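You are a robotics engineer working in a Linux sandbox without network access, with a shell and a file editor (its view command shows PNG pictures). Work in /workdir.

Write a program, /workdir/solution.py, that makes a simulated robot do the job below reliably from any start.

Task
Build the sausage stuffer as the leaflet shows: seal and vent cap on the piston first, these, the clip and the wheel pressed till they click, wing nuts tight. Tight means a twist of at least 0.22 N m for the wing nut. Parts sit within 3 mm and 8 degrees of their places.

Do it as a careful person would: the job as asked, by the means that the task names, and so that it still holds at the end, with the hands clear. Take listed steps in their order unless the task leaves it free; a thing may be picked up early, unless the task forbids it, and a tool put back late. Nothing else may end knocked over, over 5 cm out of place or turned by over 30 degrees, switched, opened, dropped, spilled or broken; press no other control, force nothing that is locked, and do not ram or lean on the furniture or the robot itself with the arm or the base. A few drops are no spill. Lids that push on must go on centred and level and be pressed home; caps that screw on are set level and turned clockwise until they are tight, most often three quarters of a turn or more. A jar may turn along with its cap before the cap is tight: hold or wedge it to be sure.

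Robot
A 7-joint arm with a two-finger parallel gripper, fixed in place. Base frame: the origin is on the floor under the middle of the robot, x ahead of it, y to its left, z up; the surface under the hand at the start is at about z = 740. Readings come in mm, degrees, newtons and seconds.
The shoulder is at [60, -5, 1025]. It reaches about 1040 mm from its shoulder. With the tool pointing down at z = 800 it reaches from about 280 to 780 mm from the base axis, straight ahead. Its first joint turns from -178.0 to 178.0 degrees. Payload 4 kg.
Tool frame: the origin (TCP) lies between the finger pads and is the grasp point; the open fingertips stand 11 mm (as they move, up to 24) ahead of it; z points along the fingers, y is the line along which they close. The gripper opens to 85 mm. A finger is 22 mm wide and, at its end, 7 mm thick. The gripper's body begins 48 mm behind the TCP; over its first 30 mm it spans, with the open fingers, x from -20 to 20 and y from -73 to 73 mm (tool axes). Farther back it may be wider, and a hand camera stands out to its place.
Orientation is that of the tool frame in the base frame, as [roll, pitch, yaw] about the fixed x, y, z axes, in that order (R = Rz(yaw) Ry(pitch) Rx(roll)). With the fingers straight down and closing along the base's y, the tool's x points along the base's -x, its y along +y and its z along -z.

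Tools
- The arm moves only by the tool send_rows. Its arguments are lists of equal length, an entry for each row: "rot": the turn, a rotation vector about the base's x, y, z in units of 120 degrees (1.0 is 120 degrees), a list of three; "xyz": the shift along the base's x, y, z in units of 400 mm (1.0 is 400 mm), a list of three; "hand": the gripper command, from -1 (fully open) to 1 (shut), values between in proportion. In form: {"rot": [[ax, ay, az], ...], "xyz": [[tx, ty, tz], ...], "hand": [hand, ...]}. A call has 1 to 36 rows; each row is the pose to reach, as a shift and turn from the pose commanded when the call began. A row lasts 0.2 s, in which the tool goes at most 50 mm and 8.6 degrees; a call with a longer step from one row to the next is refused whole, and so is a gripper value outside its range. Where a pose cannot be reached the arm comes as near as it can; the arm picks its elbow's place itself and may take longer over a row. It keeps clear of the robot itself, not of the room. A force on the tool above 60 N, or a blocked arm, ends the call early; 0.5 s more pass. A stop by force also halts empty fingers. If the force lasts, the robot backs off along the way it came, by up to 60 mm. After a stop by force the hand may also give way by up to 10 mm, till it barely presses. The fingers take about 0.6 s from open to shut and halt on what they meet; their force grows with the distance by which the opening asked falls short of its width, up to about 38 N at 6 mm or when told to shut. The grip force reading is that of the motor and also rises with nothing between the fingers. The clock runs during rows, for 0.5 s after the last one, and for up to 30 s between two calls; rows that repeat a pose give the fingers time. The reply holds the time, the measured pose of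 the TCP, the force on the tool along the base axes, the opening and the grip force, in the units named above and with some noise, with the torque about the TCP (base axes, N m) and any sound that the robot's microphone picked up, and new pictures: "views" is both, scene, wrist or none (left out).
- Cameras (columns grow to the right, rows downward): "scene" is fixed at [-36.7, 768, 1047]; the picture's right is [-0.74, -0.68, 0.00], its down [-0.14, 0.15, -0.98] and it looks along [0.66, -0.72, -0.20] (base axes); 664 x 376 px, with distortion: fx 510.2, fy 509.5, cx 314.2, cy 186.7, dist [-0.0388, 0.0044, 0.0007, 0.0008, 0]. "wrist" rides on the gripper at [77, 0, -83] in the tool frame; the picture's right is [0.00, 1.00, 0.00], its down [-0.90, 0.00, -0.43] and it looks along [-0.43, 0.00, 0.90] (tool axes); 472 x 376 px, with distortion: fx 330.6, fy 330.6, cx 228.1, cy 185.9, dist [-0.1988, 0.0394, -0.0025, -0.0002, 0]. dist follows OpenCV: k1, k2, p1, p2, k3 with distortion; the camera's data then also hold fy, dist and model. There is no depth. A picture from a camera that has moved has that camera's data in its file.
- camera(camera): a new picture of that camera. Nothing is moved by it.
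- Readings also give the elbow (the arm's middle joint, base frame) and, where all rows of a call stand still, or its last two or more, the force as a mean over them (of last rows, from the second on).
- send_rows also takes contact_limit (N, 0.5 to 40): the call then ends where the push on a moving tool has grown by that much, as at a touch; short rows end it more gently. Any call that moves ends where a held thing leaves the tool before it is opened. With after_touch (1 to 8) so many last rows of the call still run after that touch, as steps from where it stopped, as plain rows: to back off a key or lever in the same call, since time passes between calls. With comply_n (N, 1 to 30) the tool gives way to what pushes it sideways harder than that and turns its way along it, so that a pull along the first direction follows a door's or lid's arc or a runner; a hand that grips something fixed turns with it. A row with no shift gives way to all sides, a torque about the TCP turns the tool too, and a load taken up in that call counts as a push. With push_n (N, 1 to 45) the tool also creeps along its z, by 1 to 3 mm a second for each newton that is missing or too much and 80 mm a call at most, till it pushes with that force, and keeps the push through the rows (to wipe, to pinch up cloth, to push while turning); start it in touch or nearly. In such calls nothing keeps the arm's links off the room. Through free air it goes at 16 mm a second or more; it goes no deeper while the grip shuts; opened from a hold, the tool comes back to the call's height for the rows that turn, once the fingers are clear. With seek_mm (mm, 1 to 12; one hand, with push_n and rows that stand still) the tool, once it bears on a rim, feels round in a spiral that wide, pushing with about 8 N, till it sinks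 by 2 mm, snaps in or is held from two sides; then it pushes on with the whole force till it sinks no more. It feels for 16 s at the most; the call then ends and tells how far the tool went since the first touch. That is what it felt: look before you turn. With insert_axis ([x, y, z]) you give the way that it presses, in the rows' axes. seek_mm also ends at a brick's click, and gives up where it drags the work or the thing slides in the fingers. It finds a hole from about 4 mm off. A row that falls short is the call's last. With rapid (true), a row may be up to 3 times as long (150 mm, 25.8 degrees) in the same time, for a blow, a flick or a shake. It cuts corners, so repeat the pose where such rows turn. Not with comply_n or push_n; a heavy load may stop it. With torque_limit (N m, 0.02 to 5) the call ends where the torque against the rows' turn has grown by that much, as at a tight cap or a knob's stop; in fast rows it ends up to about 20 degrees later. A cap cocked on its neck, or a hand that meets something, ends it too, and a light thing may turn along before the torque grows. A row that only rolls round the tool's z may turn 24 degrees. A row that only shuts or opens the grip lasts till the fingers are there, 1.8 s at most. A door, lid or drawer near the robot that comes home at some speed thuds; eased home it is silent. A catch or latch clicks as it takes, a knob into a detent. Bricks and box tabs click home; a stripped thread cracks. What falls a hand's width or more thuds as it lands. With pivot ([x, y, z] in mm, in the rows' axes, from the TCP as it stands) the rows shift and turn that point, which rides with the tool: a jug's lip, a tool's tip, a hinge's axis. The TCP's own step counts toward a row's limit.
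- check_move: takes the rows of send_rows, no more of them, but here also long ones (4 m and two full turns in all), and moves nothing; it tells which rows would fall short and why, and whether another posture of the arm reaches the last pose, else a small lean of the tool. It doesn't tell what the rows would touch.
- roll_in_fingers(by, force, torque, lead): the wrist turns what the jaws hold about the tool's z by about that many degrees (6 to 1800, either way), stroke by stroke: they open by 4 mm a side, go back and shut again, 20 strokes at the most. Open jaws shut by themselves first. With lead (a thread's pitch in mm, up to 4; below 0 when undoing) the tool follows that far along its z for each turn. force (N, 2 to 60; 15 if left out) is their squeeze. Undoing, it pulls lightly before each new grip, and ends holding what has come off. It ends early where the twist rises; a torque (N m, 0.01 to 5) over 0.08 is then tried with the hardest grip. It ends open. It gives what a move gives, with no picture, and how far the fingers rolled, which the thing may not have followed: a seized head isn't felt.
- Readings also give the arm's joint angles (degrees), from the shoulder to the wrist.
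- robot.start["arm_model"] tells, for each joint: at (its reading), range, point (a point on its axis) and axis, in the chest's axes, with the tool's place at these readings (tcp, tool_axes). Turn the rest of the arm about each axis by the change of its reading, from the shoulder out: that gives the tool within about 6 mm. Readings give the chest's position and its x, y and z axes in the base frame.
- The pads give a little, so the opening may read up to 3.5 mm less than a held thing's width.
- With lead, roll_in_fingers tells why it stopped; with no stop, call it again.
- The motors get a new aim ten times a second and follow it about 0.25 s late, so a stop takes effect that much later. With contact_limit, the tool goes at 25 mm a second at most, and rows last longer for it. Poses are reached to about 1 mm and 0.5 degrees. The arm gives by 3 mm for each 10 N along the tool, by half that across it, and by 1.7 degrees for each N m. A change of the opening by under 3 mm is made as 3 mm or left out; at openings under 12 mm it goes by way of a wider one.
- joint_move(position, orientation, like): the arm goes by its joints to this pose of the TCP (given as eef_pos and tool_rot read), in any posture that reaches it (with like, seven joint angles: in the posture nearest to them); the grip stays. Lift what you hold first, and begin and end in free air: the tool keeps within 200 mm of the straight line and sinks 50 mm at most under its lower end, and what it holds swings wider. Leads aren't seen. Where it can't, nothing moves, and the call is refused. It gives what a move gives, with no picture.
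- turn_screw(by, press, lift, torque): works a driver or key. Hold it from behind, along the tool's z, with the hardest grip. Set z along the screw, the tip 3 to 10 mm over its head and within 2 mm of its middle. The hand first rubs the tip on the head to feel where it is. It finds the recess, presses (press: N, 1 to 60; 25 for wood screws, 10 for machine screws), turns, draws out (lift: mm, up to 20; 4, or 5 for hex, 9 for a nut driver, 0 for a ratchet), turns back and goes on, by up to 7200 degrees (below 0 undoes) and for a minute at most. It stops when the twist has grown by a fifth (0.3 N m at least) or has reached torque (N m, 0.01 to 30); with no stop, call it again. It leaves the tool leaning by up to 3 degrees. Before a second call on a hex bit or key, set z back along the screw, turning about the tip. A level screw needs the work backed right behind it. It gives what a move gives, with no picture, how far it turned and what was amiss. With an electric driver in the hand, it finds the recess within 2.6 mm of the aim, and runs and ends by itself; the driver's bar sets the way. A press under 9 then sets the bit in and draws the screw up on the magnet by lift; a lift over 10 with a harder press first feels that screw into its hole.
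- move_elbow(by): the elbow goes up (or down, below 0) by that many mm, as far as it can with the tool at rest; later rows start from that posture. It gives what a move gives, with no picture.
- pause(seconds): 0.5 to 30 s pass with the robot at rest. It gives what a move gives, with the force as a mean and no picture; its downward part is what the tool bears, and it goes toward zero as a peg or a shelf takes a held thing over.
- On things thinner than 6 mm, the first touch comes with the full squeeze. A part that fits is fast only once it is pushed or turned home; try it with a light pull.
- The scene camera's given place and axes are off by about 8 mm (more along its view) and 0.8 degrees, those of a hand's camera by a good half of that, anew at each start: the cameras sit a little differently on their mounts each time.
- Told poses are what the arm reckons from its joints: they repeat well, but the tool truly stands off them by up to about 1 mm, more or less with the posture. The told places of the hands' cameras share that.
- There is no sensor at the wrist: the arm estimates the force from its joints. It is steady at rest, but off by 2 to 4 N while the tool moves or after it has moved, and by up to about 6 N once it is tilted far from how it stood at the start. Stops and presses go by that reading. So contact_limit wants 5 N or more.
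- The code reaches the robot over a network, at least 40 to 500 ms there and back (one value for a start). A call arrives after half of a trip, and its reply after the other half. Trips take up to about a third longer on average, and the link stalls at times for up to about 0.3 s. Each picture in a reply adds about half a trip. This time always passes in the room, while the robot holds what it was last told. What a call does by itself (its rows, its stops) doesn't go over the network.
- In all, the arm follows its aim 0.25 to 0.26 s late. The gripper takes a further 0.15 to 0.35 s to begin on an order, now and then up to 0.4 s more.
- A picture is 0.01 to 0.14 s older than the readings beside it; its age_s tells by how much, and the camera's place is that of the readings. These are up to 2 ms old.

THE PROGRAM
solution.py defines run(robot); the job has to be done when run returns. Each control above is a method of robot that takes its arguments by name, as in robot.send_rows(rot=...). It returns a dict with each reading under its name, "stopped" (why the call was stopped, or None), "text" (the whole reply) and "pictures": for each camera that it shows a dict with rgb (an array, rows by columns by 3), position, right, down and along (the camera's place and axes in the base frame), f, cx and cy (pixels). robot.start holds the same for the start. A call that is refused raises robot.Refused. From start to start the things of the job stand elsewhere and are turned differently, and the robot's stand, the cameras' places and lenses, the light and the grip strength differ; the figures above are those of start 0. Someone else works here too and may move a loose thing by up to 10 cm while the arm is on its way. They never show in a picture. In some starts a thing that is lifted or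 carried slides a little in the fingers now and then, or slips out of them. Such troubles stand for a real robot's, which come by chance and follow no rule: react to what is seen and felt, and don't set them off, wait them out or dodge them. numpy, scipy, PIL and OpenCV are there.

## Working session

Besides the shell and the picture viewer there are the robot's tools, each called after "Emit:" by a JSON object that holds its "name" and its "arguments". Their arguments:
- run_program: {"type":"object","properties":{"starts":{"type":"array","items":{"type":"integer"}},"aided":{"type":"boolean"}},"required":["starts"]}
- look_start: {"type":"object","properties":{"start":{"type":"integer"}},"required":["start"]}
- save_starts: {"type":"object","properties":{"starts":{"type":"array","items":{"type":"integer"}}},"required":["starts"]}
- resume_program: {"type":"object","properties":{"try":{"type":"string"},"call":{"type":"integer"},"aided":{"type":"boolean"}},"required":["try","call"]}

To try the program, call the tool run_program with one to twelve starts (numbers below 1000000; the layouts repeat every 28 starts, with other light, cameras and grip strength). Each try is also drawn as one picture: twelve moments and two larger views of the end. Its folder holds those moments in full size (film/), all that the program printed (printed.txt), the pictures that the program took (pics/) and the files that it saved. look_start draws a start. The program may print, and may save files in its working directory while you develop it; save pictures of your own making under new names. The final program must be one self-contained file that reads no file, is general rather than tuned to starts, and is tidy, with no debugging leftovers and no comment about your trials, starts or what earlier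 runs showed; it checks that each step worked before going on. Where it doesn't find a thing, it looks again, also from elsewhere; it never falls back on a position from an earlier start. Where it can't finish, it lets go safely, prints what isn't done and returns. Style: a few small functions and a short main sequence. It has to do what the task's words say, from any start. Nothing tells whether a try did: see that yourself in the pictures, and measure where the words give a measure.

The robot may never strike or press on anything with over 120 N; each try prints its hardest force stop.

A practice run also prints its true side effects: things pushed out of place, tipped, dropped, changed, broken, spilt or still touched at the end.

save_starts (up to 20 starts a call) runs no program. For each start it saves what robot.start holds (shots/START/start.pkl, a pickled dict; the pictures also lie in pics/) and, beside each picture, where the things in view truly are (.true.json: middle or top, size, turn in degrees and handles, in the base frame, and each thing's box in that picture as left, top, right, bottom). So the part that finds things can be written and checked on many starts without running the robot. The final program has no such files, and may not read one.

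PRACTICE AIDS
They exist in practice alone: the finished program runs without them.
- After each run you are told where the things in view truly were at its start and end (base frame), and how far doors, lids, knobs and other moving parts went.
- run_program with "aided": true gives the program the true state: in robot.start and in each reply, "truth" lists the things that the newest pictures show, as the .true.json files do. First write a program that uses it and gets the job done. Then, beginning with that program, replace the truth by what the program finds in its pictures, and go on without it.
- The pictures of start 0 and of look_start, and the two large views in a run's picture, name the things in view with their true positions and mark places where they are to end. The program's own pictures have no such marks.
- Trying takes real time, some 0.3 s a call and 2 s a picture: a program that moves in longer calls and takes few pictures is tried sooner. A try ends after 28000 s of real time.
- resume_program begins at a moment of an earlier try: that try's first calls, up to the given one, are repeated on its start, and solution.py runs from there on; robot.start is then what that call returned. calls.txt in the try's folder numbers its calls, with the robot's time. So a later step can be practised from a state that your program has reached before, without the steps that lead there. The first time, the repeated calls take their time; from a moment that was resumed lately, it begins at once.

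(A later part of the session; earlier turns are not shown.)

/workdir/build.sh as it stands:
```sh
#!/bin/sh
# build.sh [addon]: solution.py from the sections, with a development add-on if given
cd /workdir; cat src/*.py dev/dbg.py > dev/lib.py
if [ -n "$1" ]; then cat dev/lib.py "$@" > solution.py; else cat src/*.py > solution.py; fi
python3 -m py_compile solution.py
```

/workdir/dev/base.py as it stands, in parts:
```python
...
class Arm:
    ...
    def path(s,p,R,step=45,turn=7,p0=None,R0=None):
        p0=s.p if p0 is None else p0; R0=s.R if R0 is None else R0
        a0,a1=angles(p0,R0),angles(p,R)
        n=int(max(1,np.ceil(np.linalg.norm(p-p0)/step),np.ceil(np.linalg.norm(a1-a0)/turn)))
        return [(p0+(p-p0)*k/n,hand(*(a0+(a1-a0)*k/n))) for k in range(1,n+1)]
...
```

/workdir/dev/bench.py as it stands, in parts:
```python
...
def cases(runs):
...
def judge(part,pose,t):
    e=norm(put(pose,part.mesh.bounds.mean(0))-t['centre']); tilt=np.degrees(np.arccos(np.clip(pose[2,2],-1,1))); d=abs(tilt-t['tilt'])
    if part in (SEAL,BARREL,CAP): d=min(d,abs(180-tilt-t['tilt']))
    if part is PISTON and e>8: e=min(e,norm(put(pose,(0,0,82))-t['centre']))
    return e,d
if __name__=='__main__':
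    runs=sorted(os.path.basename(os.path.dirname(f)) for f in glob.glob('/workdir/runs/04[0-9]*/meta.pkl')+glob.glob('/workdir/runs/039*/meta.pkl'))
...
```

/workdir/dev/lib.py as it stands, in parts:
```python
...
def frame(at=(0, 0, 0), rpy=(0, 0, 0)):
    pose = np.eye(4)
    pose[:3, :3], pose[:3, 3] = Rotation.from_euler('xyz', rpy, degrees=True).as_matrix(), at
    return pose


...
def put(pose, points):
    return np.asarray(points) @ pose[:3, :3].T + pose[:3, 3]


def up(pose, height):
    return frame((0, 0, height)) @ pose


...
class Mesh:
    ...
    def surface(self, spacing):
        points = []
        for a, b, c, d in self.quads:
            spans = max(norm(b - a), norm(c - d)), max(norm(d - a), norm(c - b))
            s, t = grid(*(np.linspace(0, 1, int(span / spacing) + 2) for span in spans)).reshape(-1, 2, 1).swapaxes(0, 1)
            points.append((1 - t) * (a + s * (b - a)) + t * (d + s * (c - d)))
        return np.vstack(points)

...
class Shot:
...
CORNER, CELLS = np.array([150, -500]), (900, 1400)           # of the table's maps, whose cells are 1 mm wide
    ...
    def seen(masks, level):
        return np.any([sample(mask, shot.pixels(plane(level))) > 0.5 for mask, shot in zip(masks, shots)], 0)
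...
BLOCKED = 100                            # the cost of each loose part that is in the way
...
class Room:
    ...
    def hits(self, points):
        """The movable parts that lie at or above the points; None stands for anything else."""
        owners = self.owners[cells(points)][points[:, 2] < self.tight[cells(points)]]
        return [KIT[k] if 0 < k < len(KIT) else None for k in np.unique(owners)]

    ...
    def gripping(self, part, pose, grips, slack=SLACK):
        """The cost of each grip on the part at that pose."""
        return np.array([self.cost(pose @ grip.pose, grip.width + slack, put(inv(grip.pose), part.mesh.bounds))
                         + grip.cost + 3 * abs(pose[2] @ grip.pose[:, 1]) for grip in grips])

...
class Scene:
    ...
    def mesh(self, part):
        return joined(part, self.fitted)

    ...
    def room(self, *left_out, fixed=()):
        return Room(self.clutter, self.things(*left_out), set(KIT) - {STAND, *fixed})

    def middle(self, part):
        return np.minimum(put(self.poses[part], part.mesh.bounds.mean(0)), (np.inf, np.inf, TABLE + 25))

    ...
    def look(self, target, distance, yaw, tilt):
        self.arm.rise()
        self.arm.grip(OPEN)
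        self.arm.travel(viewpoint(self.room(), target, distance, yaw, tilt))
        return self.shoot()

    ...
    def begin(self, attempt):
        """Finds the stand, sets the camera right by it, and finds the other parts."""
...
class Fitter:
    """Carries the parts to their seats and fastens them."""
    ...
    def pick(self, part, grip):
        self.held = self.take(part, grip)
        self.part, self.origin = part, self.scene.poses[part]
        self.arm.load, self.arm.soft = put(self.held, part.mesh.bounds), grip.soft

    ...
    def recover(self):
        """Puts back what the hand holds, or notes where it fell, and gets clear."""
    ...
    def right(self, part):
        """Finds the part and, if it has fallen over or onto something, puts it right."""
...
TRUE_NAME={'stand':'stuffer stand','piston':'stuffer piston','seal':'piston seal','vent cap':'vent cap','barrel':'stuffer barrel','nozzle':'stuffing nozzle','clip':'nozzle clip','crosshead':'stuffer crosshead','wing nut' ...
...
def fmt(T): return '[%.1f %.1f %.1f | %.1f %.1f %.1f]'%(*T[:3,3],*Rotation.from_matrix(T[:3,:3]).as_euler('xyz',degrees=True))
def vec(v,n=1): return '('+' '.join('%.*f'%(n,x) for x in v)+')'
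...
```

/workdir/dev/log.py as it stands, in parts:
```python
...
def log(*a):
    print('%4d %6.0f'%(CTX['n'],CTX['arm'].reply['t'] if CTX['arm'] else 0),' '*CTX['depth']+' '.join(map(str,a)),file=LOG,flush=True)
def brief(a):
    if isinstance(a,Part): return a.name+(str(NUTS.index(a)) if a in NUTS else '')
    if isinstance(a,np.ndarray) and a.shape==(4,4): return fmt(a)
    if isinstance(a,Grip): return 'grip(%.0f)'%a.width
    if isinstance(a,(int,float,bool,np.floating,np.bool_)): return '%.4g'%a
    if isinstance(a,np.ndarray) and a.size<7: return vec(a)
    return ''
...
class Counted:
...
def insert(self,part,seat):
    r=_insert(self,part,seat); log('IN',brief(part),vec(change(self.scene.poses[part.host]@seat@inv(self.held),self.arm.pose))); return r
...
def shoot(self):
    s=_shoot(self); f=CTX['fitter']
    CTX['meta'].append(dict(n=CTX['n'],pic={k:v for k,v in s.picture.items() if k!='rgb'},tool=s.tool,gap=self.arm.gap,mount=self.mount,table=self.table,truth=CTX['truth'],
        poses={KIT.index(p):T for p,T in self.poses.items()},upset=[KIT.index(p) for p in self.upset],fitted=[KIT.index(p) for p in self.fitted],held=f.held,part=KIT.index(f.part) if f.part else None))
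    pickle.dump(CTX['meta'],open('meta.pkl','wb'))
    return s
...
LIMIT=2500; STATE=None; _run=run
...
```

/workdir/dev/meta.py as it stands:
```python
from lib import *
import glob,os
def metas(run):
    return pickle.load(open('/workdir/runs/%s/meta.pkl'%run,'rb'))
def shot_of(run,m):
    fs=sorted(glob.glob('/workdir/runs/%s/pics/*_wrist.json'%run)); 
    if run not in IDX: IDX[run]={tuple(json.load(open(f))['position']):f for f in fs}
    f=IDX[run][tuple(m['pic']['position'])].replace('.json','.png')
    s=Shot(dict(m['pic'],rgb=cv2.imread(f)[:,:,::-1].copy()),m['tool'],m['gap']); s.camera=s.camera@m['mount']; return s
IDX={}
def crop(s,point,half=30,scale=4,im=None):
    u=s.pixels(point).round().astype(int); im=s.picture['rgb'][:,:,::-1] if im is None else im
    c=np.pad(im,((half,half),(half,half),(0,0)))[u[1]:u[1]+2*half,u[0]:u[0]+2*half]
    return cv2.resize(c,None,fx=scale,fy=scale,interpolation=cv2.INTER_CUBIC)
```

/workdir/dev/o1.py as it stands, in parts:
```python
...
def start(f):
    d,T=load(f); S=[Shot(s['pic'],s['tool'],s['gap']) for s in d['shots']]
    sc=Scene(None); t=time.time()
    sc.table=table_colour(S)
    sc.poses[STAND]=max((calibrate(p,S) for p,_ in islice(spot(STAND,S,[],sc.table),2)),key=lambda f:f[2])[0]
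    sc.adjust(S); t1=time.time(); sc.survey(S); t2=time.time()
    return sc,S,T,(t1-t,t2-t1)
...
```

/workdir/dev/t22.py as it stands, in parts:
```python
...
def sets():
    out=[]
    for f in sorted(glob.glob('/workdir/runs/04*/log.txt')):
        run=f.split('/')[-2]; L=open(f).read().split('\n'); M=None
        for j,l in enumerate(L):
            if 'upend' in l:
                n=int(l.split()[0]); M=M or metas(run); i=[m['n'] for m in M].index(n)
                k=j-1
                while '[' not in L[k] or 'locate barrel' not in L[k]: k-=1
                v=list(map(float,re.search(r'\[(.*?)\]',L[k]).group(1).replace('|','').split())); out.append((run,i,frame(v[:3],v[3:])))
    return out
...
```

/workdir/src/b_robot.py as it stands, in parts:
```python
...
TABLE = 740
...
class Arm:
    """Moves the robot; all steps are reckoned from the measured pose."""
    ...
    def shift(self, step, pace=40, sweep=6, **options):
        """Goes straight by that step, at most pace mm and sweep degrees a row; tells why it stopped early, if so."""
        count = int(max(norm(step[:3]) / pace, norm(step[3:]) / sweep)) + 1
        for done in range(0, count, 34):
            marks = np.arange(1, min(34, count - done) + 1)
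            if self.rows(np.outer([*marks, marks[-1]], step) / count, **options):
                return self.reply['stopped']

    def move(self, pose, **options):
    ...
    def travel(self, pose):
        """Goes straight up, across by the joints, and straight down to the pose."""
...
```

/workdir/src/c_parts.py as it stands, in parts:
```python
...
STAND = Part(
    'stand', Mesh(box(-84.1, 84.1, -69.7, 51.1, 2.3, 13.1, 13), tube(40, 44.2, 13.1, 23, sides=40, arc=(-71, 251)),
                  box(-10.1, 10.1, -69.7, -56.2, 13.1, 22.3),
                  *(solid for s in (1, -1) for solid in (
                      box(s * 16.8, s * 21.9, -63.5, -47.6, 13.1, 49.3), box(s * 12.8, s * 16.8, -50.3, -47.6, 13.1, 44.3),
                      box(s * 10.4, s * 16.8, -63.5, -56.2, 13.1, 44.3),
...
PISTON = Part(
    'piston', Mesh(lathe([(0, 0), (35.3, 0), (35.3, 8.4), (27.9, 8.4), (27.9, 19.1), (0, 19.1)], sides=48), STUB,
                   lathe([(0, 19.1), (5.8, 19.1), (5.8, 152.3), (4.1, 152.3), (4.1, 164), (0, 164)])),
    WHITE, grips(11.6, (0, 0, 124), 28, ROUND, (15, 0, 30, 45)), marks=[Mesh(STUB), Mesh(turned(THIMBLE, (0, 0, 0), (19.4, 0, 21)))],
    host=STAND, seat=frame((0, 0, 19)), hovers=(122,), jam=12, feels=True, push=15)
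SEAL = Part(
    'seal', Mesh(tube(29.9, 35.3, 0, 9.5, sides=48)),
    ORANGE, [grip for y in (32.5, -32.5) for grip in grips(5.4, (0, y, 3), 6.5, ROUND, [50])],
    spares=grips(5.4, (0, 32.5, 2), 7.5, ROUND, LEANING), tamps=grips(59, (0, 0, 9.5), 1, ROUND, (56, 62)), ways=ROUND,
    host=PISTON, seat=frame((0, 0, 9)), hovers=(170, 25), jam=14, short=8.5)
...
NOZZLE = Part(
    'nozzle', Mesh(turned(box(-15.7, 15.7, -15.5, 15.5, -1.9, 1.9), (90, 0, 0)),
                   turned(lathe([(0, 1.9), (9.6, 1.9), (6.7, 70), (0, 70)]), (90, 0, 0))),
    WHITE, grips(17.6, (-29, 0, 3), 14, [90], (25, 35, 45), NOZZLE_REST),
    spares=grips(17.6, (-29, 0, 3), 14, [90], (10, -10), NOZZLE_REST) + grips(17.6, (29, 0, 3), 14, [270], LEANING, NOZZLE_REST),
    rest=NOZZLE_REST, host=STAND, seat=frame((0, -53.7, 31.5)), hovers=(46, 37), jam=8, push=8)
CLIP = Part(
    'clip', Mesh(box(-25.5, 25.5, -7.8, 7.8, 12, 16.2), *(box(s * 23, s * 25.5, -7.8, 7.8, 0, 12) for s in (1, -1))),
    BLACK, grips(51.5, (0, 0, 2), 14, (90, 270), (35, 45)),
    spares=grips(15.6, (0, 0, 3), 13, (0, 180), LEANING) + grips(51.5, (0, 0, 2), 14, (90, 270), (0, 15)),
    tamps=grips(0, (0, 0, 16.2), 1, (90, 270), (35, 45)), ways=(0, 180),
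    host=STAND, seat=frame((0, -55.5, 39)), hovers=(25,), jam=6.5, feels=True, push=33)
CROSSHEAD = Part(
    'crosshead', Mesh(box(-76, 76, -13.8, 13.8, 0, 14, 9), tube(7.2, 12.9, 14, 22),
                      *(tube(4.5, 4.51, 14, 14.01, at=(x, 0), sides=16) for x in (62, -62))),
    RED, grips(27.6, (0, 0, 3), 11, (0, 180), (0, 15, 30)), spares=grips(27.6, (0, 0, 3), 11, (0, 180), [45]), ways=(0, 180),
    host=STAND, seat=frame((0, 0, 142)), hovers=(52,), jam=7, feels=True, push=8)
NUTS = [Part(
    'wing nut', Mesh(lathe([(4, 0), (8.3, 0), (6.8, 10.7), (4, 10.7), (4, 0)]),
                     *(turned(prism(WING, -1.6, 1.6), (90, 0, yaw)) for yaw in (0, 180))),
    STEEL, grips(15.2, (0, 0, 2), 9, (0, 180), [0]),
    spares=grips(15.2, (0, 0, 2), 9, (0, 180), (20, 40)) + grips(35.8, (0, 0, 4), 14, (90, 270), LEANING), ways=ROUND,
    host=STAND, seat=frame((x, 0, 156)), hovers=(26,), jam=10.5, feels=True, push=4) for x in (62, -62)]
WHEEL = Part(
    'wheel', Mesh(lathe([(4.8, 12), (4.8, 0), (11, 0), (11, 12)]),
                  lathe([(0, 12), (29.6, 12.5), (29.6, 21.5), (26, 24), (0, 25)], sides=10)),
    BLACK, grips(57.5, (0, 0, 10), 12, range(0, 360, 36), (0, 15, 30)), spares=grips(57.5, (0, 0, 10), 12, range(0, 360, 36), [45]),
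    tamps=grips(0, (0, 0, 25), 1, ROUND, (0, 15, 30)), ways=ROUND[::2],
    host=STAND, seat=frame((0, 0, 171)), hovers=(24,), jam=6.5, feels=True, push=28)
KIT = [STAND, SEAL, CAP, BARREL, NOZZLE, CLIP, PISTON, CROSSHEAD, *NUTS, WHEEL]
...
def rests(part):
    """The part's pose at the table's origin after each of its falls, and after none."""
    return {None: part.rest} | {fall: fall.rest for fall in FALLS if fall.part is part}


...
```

Emit:
{"name": "run_program", "arguments": {"starts": [25,3], "aided": true}}

```text
start 25: the program ran to its end; ended at 774 s after 420 calls; force stops 0; side effects: none; picture: runs/049_start25/film.png
truly, at the start (base frame, mm): stuffer stand middle [712.0, 229.0, 824.0], turned -89.0 degrees; stuffer barrel middle [778.0, 442.0, 797.0], turned -58.0 degrees; stuffing nozzle middle [569.0, 324.0, 751.0], turned -97.0 degrees; stuffer piston middle [518.0, 187.0, 822.0], turned -28.0 degrees; stuffer crosshead middle [579.0, 55.0, 751.0], turned 46.0 degrees; nozzle clip middle [496.0, 491.0, 748.0], turned 93.0 degrees; piston seal middle [620.0, 460.0, 745.0], turned 74.0 degrees; vent cap middle [499.0, 362.0, 746.0], turned 167.0 degrees; wing nut middle [671.0, 377.0, 750.0], turned -116.0 degrees; wing nut middle [459.0, 33.0, 750.0], turned 51.0 degrees; hand wheel middle [772.0, -58.0, 752.0], turned 46.0 degrees
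truly, at the end (base frame, mm): stuffer stand middle [712.0, 229.0, 824.0], turned -89.0 degrees; stuffer barrel middle [778.0, 442.0, 797.0], turned -58.0 degrees; stuffing nozzle middle [569.0, 324.0, 751.0], turned -97.0 degrees; stuffer piston middle [513.0, 185.0, 822.0], turned -25.0 degrees; stuffer crosshead middle [579.0, 55.0, 751.0], turned 46.0 degrees; nozzle clip middle [496.0, 491.0, 748.0], turned 93.0 degrees; piston seal middle [526.0, 183.0, 758.0], turned -72.0 degrees; vent cap middle [499.0, 362.0, 746.0], turned 167.0 degrees; wing nut middle [671.0, 377.0, 750.0], turned -116.0 degrees; wing nut middle [459.0, 33.0, 750.0], turned 51.0 degrees; hand wheel middle [772.0, -58.0, 752.0], turned 46.0 degrees; yellow sprouting tier middle [572.0, -205.0, 761.0], turned 61.0 degrees; orange sprouting tier middle [747.0, -229.0, 761.0], turned 11.0 degrees; siphon cap middle [594.0, -343.0, 751.0], turned -89.0 degrees; wooden lid knob middle [524.0, -359.0, 754.0], turned -89.0 degrees; siphon cap middle [595.0, -403.0, 751.0], turned -89.0 degrees
Trying to seal: it slipped out of the fingers.
Trying to seal: it slipped out of the fingers.
Trying to seal: the seal is nowhere to be seen.
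Trying to seal: the seal is nowhere to be seen.
cut

start 3: the program crashed; ended at 119 s after 61 calls; force stops 0; side effects: none; picture: runs/049_start3/film.png
truly, at the start (base frame, mm): stuffer stand middle [606.0, 264.0, 824.0], turned -89.0 degrees; stuffer barrel middle [588.0, 437.0, 797.0], turned -29.0 degrees; stuffing nozzle middle [459.0, 368.0, 751.0], turned -95.0 degrees; stuffer piston middle [658.0, 76.0, 822.0], turned -151.0 degrees; stuffer crosshead middle [503.0, 89.0, 751.0], turned 54.0 degrees; nozzle clip middle [673.0, 508.0, 748.0], turned -167.0 degrees; piston seal middle [411.0, 469.0, 745.0], turned -8.0 degrees; vent cap middle [386.0, -56.0, 746.0], turned 164.0 degrees; wing nut middle [378.0, 223.0, 750.0], turned -104.0 degrees; wing nut middle [412.0, 167.0, 750.0], turned 107.0 degrees; hand wheel middle [531.0, -10.0, 752.0], turned 39.0 degrees; yellow sprouting tier middle [466.0, -169.0, 761.0], turned 61.0 degrees; orange sprouting tier middle [641.0, -193.0, 761.0], turned 11.0 degrees; siphon cap middle [488.0, -307.0, 751.0], turned -89.0 degrees
truly, at the end (base frame, mm): stuffer stand middle [606.0, 264.0, 824.0], turned -89.0 degrees; stuffer barrel middle [588.0, 437.0, 797.0], turned -29.0 degrees; stuffing nozzle middle [459.0, 368.0, 751.0], turned -95.0 degrees; stuffer piston middle [658.0, 76.0, 822.0], turned -151.0 degrees; stuffer crosshead middle [503.0, 89.0, 751.0], turned 54.0 degrees; nozzle clip middle [673.0, 508.0, 748.0], turned -167.0 degrees; piston seal middle [486.0, 477.0, 745.0], turned -6.0 degrees; wing nut middle [378.0, 223.0, 750.0], turned -104.0 degrees; hand wheel middle [531.0, -10.0, 752.0], turned 39.0 degrees
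Traceback (most recent call last):
  File "solution.py", line 1571, in run
    f.shelve(SEAL); sc.upset.add(SEAL)
    ~~~~~~~~^^^^^^
  File "solution.py", line 1437, in g
    r=f(self,*a,**k)
  File "solution.py", line 1183, in shelve
    self.pick(part, grip)
    ~~~~~~~~~^^^^^^^^^^^^
  File "solution.py", line 1437, in g
    r=f(self,*a,**k)
  File "solution.py", line 1114, in pick
    self.held = self.take(part, grip)
                ~~~~~~~~~^^^^^^^^^^^^
  File "solution.py", line 1525, in take
    r=_take(self,part,grip); log('TOOK gap',self.arm.gap,'of',grip.width,fmt(self.arm.pose),vec(change(inv(grip.pose),r))); return r
  File "solution.py", line 1437, in g
    r=f(self,*a,**k)
  File "solution.py", line 1104, in take
    scene.refine(part, [scene.shoot()], (20, 20, 0, 0, 0, 1 if part.marks else 10))
    ~~~~~~~~~~~~^^^^^^^^^^^^^^^^^^^^^^^^^^^^^^^^^^^^^^^^^^^^^^^^^^^^^^^^^^^^^^^^^^^
  File "solution.py", line 1001, in refine
    raise Trouble(f'the {part.name} is not where it was')
<run_path>.Trouble: the seal is not where it was
```

```bash
cd /workdir; for r in runs/049*; do awk '$1>=60' $r/log.txt | grep -E 'flip|TROUBLE|TOOK|  \. .*(stopped|thud|click|snap)|set_down|IN seal|locate seal.*tilt' | cut -c1-170 | head -24; echo; done
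```

```text
  65    123   TOOK gap 53.6 of 70.6 [617.2 457.6 760.5 | 179.5 -60.2 33.2] (-1.5 0.0 0.3 0.0 -0.2 -0.0)
  65    123  set_down [595.7 -64.0 774.1 | 0.0 -75.0 120.0]
  97    187      locate seal 0.80+0.80 0.26 0.17 [582.2 -40.5 740.0 | 0.0 0.0 0.8] est-true (1.2 -0.5 -0.2) yaw 1/-98 tilt 180
 113    224      locate seal 0.80+0.67 0.80+0.72 0.26 0.17 [582.0 -40.3 740.0 | 0.0 0.0 3.9] est-true (1.0 -0.3 -0.2) yaw 4/-98 tilt 180
 133    258     TOOK gap 6.1 of 5.4 [595.5 -9.4 766.5 | 179.2 -50.2 -42.4] (0.7 0.0 0.4 -0.0 -0.2 -0.0)
 146    275     . [517.4 220.4 784.5 | -179.0 -47.4 -14.2] F (-4.2 1.9 0.3) Tz 0.05 gap 6.1  stopped in row 11: the force on the tool changed b 
 147    276   IN seal (-0.4 -0.5 8.6 0.2 0.1 -0.1)
 159    292    . [510.0 190.2 778.9 | -179.9 -55.9 -29.8] F (-5.9 2.9 2.8) Tz 0.16 gap 59.3  stopped in row 7: the force on the tool changed by 
 166    300   . [505.7 189.7 795.8 | 179.7 -54.2 -29.2] F (-5.7 2.3 -1.0) Tz -0.08 gap 58.0  stopped in row 2: the held thing left the tool; th 
 167    302  flip_seal
 184    329     TOOK gap 70.5 of 70.6 [514.0 181.4 769.4 | -179.9 45.1 -87.8] (-0.4 0.0 0.1 -0.0 0.1 0.0)
 184    329    set_down [594.8 -64.8 774.1 | 0.0 -75.0 135.0]
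 185    331     . [514.1 181.6 970.2 | 179.9 44.9 -88.0] F (1.2 -1.1 -0.7) Tz 0.29 gap 53.6 thud stopped in row 7: the held thing left the tool; th 
 185    331     TROUBLE it slipped out of the fingers gap 53.6
 214    387    . [509.4 188.8 784.9 | 180.0 -55.9 -28.7] F (-7.3 3.5 -0.2) Tz -0.07 gap 59.3  stopped in row 5: the force on the tool changed by 
 221    396   . [505.9 186.5 795.3 | 178.9 -54.4 -27.3] F (-5.1 2.3 -0.5) Tz -0.12 gap 58.0  stopped in row 2: the held thing left the tool; th 
 222    397  flip_seal
 234    419     TOOK gap 70.5 of 70.6 [513.4 180.6 769.2 | -179.9 45.0 -88.5] (-0.4 0.0 -0.2 -0.0 0.0 0.0)
 234    419    set_down [594.8 -64.8 774.1 | 0.0 -75.0 135.0]
 235    421     . [513.3 180.5 970.1 | 180.0 45.1 -88.9] F (1.4 0.5 0.6) Tz 0.18 gap 55.3 thud stopped in row 7: the held thing left the tool; th 
 235    421     TROUBLE it slipped out of the fingers gap 55.3
 318    554      TROUBLE the seal is nowhere to be seen gap 85.1
 383    680      TROUBLE the seal is nowhere to be seen gap 85.1

  61    119    TROUBLE the seal is not where it was gap 85.2
```

```bash
cd /workdir; cat > dev/x4.py <<'E'

def run(robot):
    arm=Arm(robot); arm.opening=54.6
    for dz in (0,3,3,3,3,4,6,10,20,40,50,50):
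        arm.shift((0,0,dz,0,0,0),pace=10)
        T=robot.camera(camera='wrist')['truth']
        print(vec(arm.pose[:3,3]),arm.gap,vec(arm.force),arm.reply.get('heard',''),(arm.reply['stopped'] or '')[:40],[(t['name'][-6:],vec(t['centre'],0),t['tilt']) for t in T if t['name'] in ('piston seal','stuffer piston')])
E
./build.sh dev/x4.py
```

```text
(no output)
```

Emit:
{"name": "resume_program", "arguments": {"try": "049_start25", "call": 184, "aided": true}}

```text
start 25: the program ran to its end; ended at 347 s after 24 calls; force stops 0; side effects: none; picture: runs/050_start25/film.png
truly, at the start (base frame, mm): stuffer stand middle [712.0, 229.0, 824.0], turned -89.0 degrees; stuffer barrel middle [778.0, 442.0, 797.0], turned -58.0 degrees; stuffing nozzle middle [569.0, 324.0, 751.0], turned -97.0 degrees; stuffer piston middle [518.0, 187.0, 822.0], turned -28.0 degrees; stuffer crosshead middle [579.0, 55.0, 751.0], turned 46.0 degrees; nozzle clip middle [496.0, 491.0, 748.0], turned 93.0 degrees; piston seal middle [620.0, 460.0, 745.0], turned 74.0 degrees; vent cap middle [499.0, 362.0, 746.0], turned 167.0 degrees; wing nut middle [671.0, 377.0, 750.0], turned -116.0 degrees; wing nut middle [459.0, 33.0, 750.0], turned 51.0 degrees; hand wheel middle [772.0, -58.0, 752.0], turned 46.0 degrees
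truly, at the end (base frame, mm): stuffer stand middle [712.0, 229.0, 824.0], turned -89.0 degrees; stuffer barrel middle [778.0, 442.0, 797.0], turned -58.0 degrees; stuffing nozzle middle [569.0, 324.0, 751.0], turned -97.0 degrees; stuffer piston middle [514.0, 186.0, 822.0], turned -27.0 degrees; stuffer crosshead middle [579.0, 55.0, 751.0], turned 46.0 degrees; nozzle clip middle [496.0, 491.0, 748.0], turned 93.0 degrees; piston seal middle [511.0, 185.0, 760.0], turned -72.0 degrees; vent cap middle [499.0, 362.0, 746.0], turned 167.0 degrees; wing nut middle [671.0, 377.0, 750.0], turned -116.0 degrees; wing nut middle [459.0, 33.0, 750.0], turned 51.0 degrees; hand wheel middle [772.0, -58.0, 752.0], turned 46.0 degrees; yellow sprouting tier middle [572.0, -205.0, 761.0], turned 61.0 degrees
(514.0 181.4 769.3) 70.5 (2.0 -1.4 0.6)   [('piston', '(514 185 822)', 0), ('n seal', '(513 186 754)', 180)]
(513.5 181.4 772.7) 70.5 (0.8 -0.7 -0.7)   [('piston', '(514 186 822)', 0), ('n seal', '(513 186 757)', 180)]
(513.8 181.1 774.9) 70.5 (-0.8 -0.4 -0.3)   [('piston', '(514 186 822)', 0), ('n seal', '(513 186 759)', 180)]
(513.9 181.2 778.0) 70.5 (0.6 -0.9 0.8)   [('piston', '(514 186 822)', 0), ('n seal', '(513 186 762)', 180)]
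(513.8 181.3 781.1) 70.5 (0.9 1.1 -1.9)   [('piston', '(514 186 822)', 0), ('n seal', '(513 186 765)', 180)]
(514.0 181.2 785.1) 70.5 (1.1 0.0 0.4)   [('piston', '(514 186 822)', 0), ('n seal', '(513 186 770)', 180)]
(513.7 181.6 791.5) 70.5 (1.1 -1.3 -0.9)   [('piston', '(514 186 822)', 0), ('n seal', '(513 186 776)', 180)]
(513.9 181.3 801.3) 70.5 (1.0 -1.5 0.0)   [('piston', '(514 186 822)', 0), ('n seal', '(513 186 786)', 180)]
(513.5 181.3 821.3) 70.5 (1.2 -0.5 -1.0)   [('piston', '(514 186 822)', 0), ('n seal', '(513 186 806)', 180)]
(513.7 181.3 861.8) 70.5 (1.0 0.3 -0.6)   [('piston', '(514 186 822)', 0), ('n seal', '(513 186 846)', 180)]
(513.3 181.9 911.7) 70.5 (1.6 2.1 -0.9)   [('piston', '(514 186 822)', 0), ('n seal', '(513 186 896)', 180)]
(513.8 180.9 957.5) 51.7 (-0.3 -0.3 -0.8) thud stopped in row 6: the held thing left th [('piston', '(514 186 822)', 0), ('n seal', '(511 185 760)', 169)]
```

```bash
cd /workdir/dev; export OMP_NUM_THREADS=1 OPENBLAS_NUM_THREADS=1; cat > bench4.py <<'E'
# four-view searches from the logged runs
from bench import *
import re
def sets():
    out=[]
    for f in sorted(glob.glob('/workdir/runs/0[4-9]*/log.txt')+glob.glob('/workdir/runs/039*/log.txt')):
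        run=f.split('/')[-2]
        if not os.path.exists(f.replace('log.txt','meta.pkl')): continue
        L=[l for l in open(f).read().split('\n') if not l[12:].strip().startswith(('.','REFUSED'))]; M=None; seen=set()
        for l,l2 in zip(L,L[1:]):
            if 'locate' in l and 'est-true' in l and 'locate' in l2 and l2.split()[3]==l.split()[3]:
                M=M or metas(run); ns=[m['n'] for m in M]; i,j=ns.index(int(l.split()[0])),ns.index(int(l2.split()[0]))
                if j!=i+3: continue
                name=re.search(r'locate ([a-z ]+\d?) ',l).group(1).strip(); part=NUTS[int(name[-1])] if 'nut' in name else [p for p in KIT if p.name==name][0]
                v=list(map(float,re.search(r'\[(.*?)\]',l).group(1).replace('|','').split())); first=frame(v[:3],v[3:]); c=put(first,part.mesh.bounds.mean(0))
                ts=[t for t in M[i]['truth'] if t['name']==TRUE_NAME[part.name]]
                if not ts or part is STAND: continue
                t=min(ts,key=lambda t:norm(c-t['centre'])); key=(name,tuple(np.round(np.array(t['centre'])/5)),t['tilt'])
                if key in seen: continue
                seen.add(key); out.append((run,i,KIT.index(part),t,first))
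    return out
def odd(part,t):
    return min(abs(np.degrees(np.arccos(r[2,2]))-t['tilt'])+abs(put(r,part.mesh.bounds.mean(0))[2]+TABLE-t['centre'][2]) for r in [*rests(part).values()])
if __name__=='__main__':
    S=sets(); pickle.dump(S,open('/workdir/tmp/sets4.pkl','wb')); print(len(S))
    for q,(run,i,k,t,first) in enumerate(S):
        if odd(KIT[k],t)>5: print(q,run,i,KIT[k].name,vec(t['centre'],0),t['tilt'],'odd %.0f'%odd(KIT[k],t),vec(judge(KIT[k],first,t),0))
E
../build.sh dev/log.py; python3 bench4.py
```

```text
144
4 040_start0 116 nozzle (478 164 751) 90 odd 25 (1 82)
5 040_start0 121 nozzle (511 364 751) 90 odd 25 (1 82)
9 040_start0 172 crosshead (532 66 759) 7 odd 15 (9 173)
16 040_start0 246 wheel (515 160 756) 31 odd 8 (4 6)
17 041_start0 16 wing nut (534 179 752) 61 odd 42 (5 37)
88 045_start1 79 barrel (707 -260 808) 107 odd 46 (34 17)
91 045_start13 125 barrel (513 220 784) 90 odd 5 (8 0)
97 045_start15 95 vent cap (452 0 748) 180 odd 92 (0 0)
98 045_start15 111 vent cap (375 332 748) 180 odd 92 (1 0)
103 045_start19 25 seal (646 280 769) 163 odd 41 (27 17)
119 045_start22 160 barrel (882 543 36) 90 odd 743 (759 0)
121 045_start26 25 seal (656 273 753) 166 odd 22 (10 14)
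135 045_start4 232 nozzle (359 326 751) 90 odd 25 (1 82)
137 045_start8 65 vent cap (494 371 748) 180 odd 92 (0 0)
138 045_start8 70 vent cap (550 29 748) 180 odd 92 (1 0)
```

```bash
cd /workdir; cat > dev/drop3.py <<'E'


# ======== let go of loose parts just above other things, to practise finding them askew
def truth_of(part,near):
    c=[t for t in CTX['truth'] or [] if t['name']==TRUE_NAME[part.name]]
    return min(c,key=lambda t:norm(near[:2]-t['centre'][:2])) if c else None
def run(robot):
    RNG=np.random.default_rng(SEED+int(robot.start['eef_pos'][0]*10+robot.start['truth'][0]['centre'][1]))
    f=Fitter(Counted(robot)); sc,arm=f.scene,f.arm; sc.begin(0); cases=[]
    bowls=[np.array(t['centre']) for m in CTX['meta'] for t in m['truth'] if 'tier' in t['name'] or 'bowl' in t['name']]
    try:
      for k in RNG.permutation(WHICH)[:COUNT]:
        part=KIT[k]; log('=====',part.name); whys=[]
        try:
            f.right(part); gs=[*part.grips]; room=sc.room(part); costs=room.gripping(part,sc.poses[part],gs)
            if costs.min()>=BLOCKED: gs=[*part.spares]; costs=room.gripping(part,sc.poses[part],gs)
            if not len(costs) or costs.min()>=BLOCKED: print(part.name,'no grip'); continue
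            grip=gs[costs.argmin()]
            for _ in range(400):
                u=RNG.random(); size=norm(part.mesh.bounds[:,:2],axis=1).max()
                if u<.6: on='stand'; at=put(sc.poses[STAND],(RNG.uniform(-90,90),RNG.uniform(-80,60),0))
                elif u<.7 and bowls: on='bowl'; at=bowls[RNG.integers(len(bowls))]+np.r_[RNG.normal(0,25,2),0]
                else:
                    o=[p for p in (PISTON,CROSSHEAD,WHEEL,NOZZLE,CLIP,SEAL) if p in sc.poses and p is not part]; o=o[RNG.integers(len(o))]; on=o.name; at=sc.middle(o)+np.r_[RNG.normal(0,size/2.5,2),0]
                pose=frame((*at[:2],TABLE+RNG.uniform(35,70)),(0,0,RNG.uniform(0,360)))@part.rest
                if room.gripping(part,pose,[grip]).min()<BLOCKED and not room.hits(put(up(pose,-4),part.mesh.surface(3))): break
            else: print(part.name,'no place'); continue
            f.pick(part,grip); arm.travel(pose@inv(f.held)); arm.load=None; arm.grip(arm.gap+12); arm.move(up(arm.pose,50))
        except Trouble as e: print(part.name,'not taken',e); f.recover(); continue
        log('DROPPED',brief(part),fmt(arm.pose)); f.recover(); sc.look(sc.middle(part),400,0,30); t=truth_of(part,at); n=CTX['n']
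        if not t or t['centre'][2]<700: print(part.name,'gone'); sc.poses.pop(part); continue
        first='on %s tilt %s %s'%(on,t['tilt'],vec(t['centre'],0))
        if not RECOVER:
            mid=np.minimum(np.array(t['centre'])+RNG.normal(0,8,3),(1e9,1e9,TABLE+25)); i=len(CTX['meta'])
            for view in (230,0,30),(220,-60,55),(220,60,55),(220,0,-5): sc.look(mid,*view)
            cases.append((i,int(k),truth_of(part,at))); pickle.dump(cases,open('cases.pkl','wb')); print(part.name,first,end='; ')
            sc.poses.pop(part); x,y=(np.array(t['centre'][:2])-CORNER).astype(int); sc.clutter[x-15:x+15,y-15:y+15]=t['foot_top_z'][1]; continue
        for attempt in range(3):
            try: f.recover(); f.right(part); break
            except (Trouble,robot.Refused) as e: whys.append(str(e))
        else: f.recover(); whys.insert(0,'LOST')
        t=truth_of(part,sc.middle(part) if part in sc.poses else at)
        print(part.name,n,first,'->',t and (t['tilt'],t['centre'][2]),CTX['n']-n,'calls',whys or '')
    except Enough: print('cut')
SEED=1; LIMIT=2600; WHICH=[1,2,4,5,7,8,10]; COUNT=6; RECOVER=0
E
./build.sh dev/log.py dev/drop3.py
```

```text
(no output)
```

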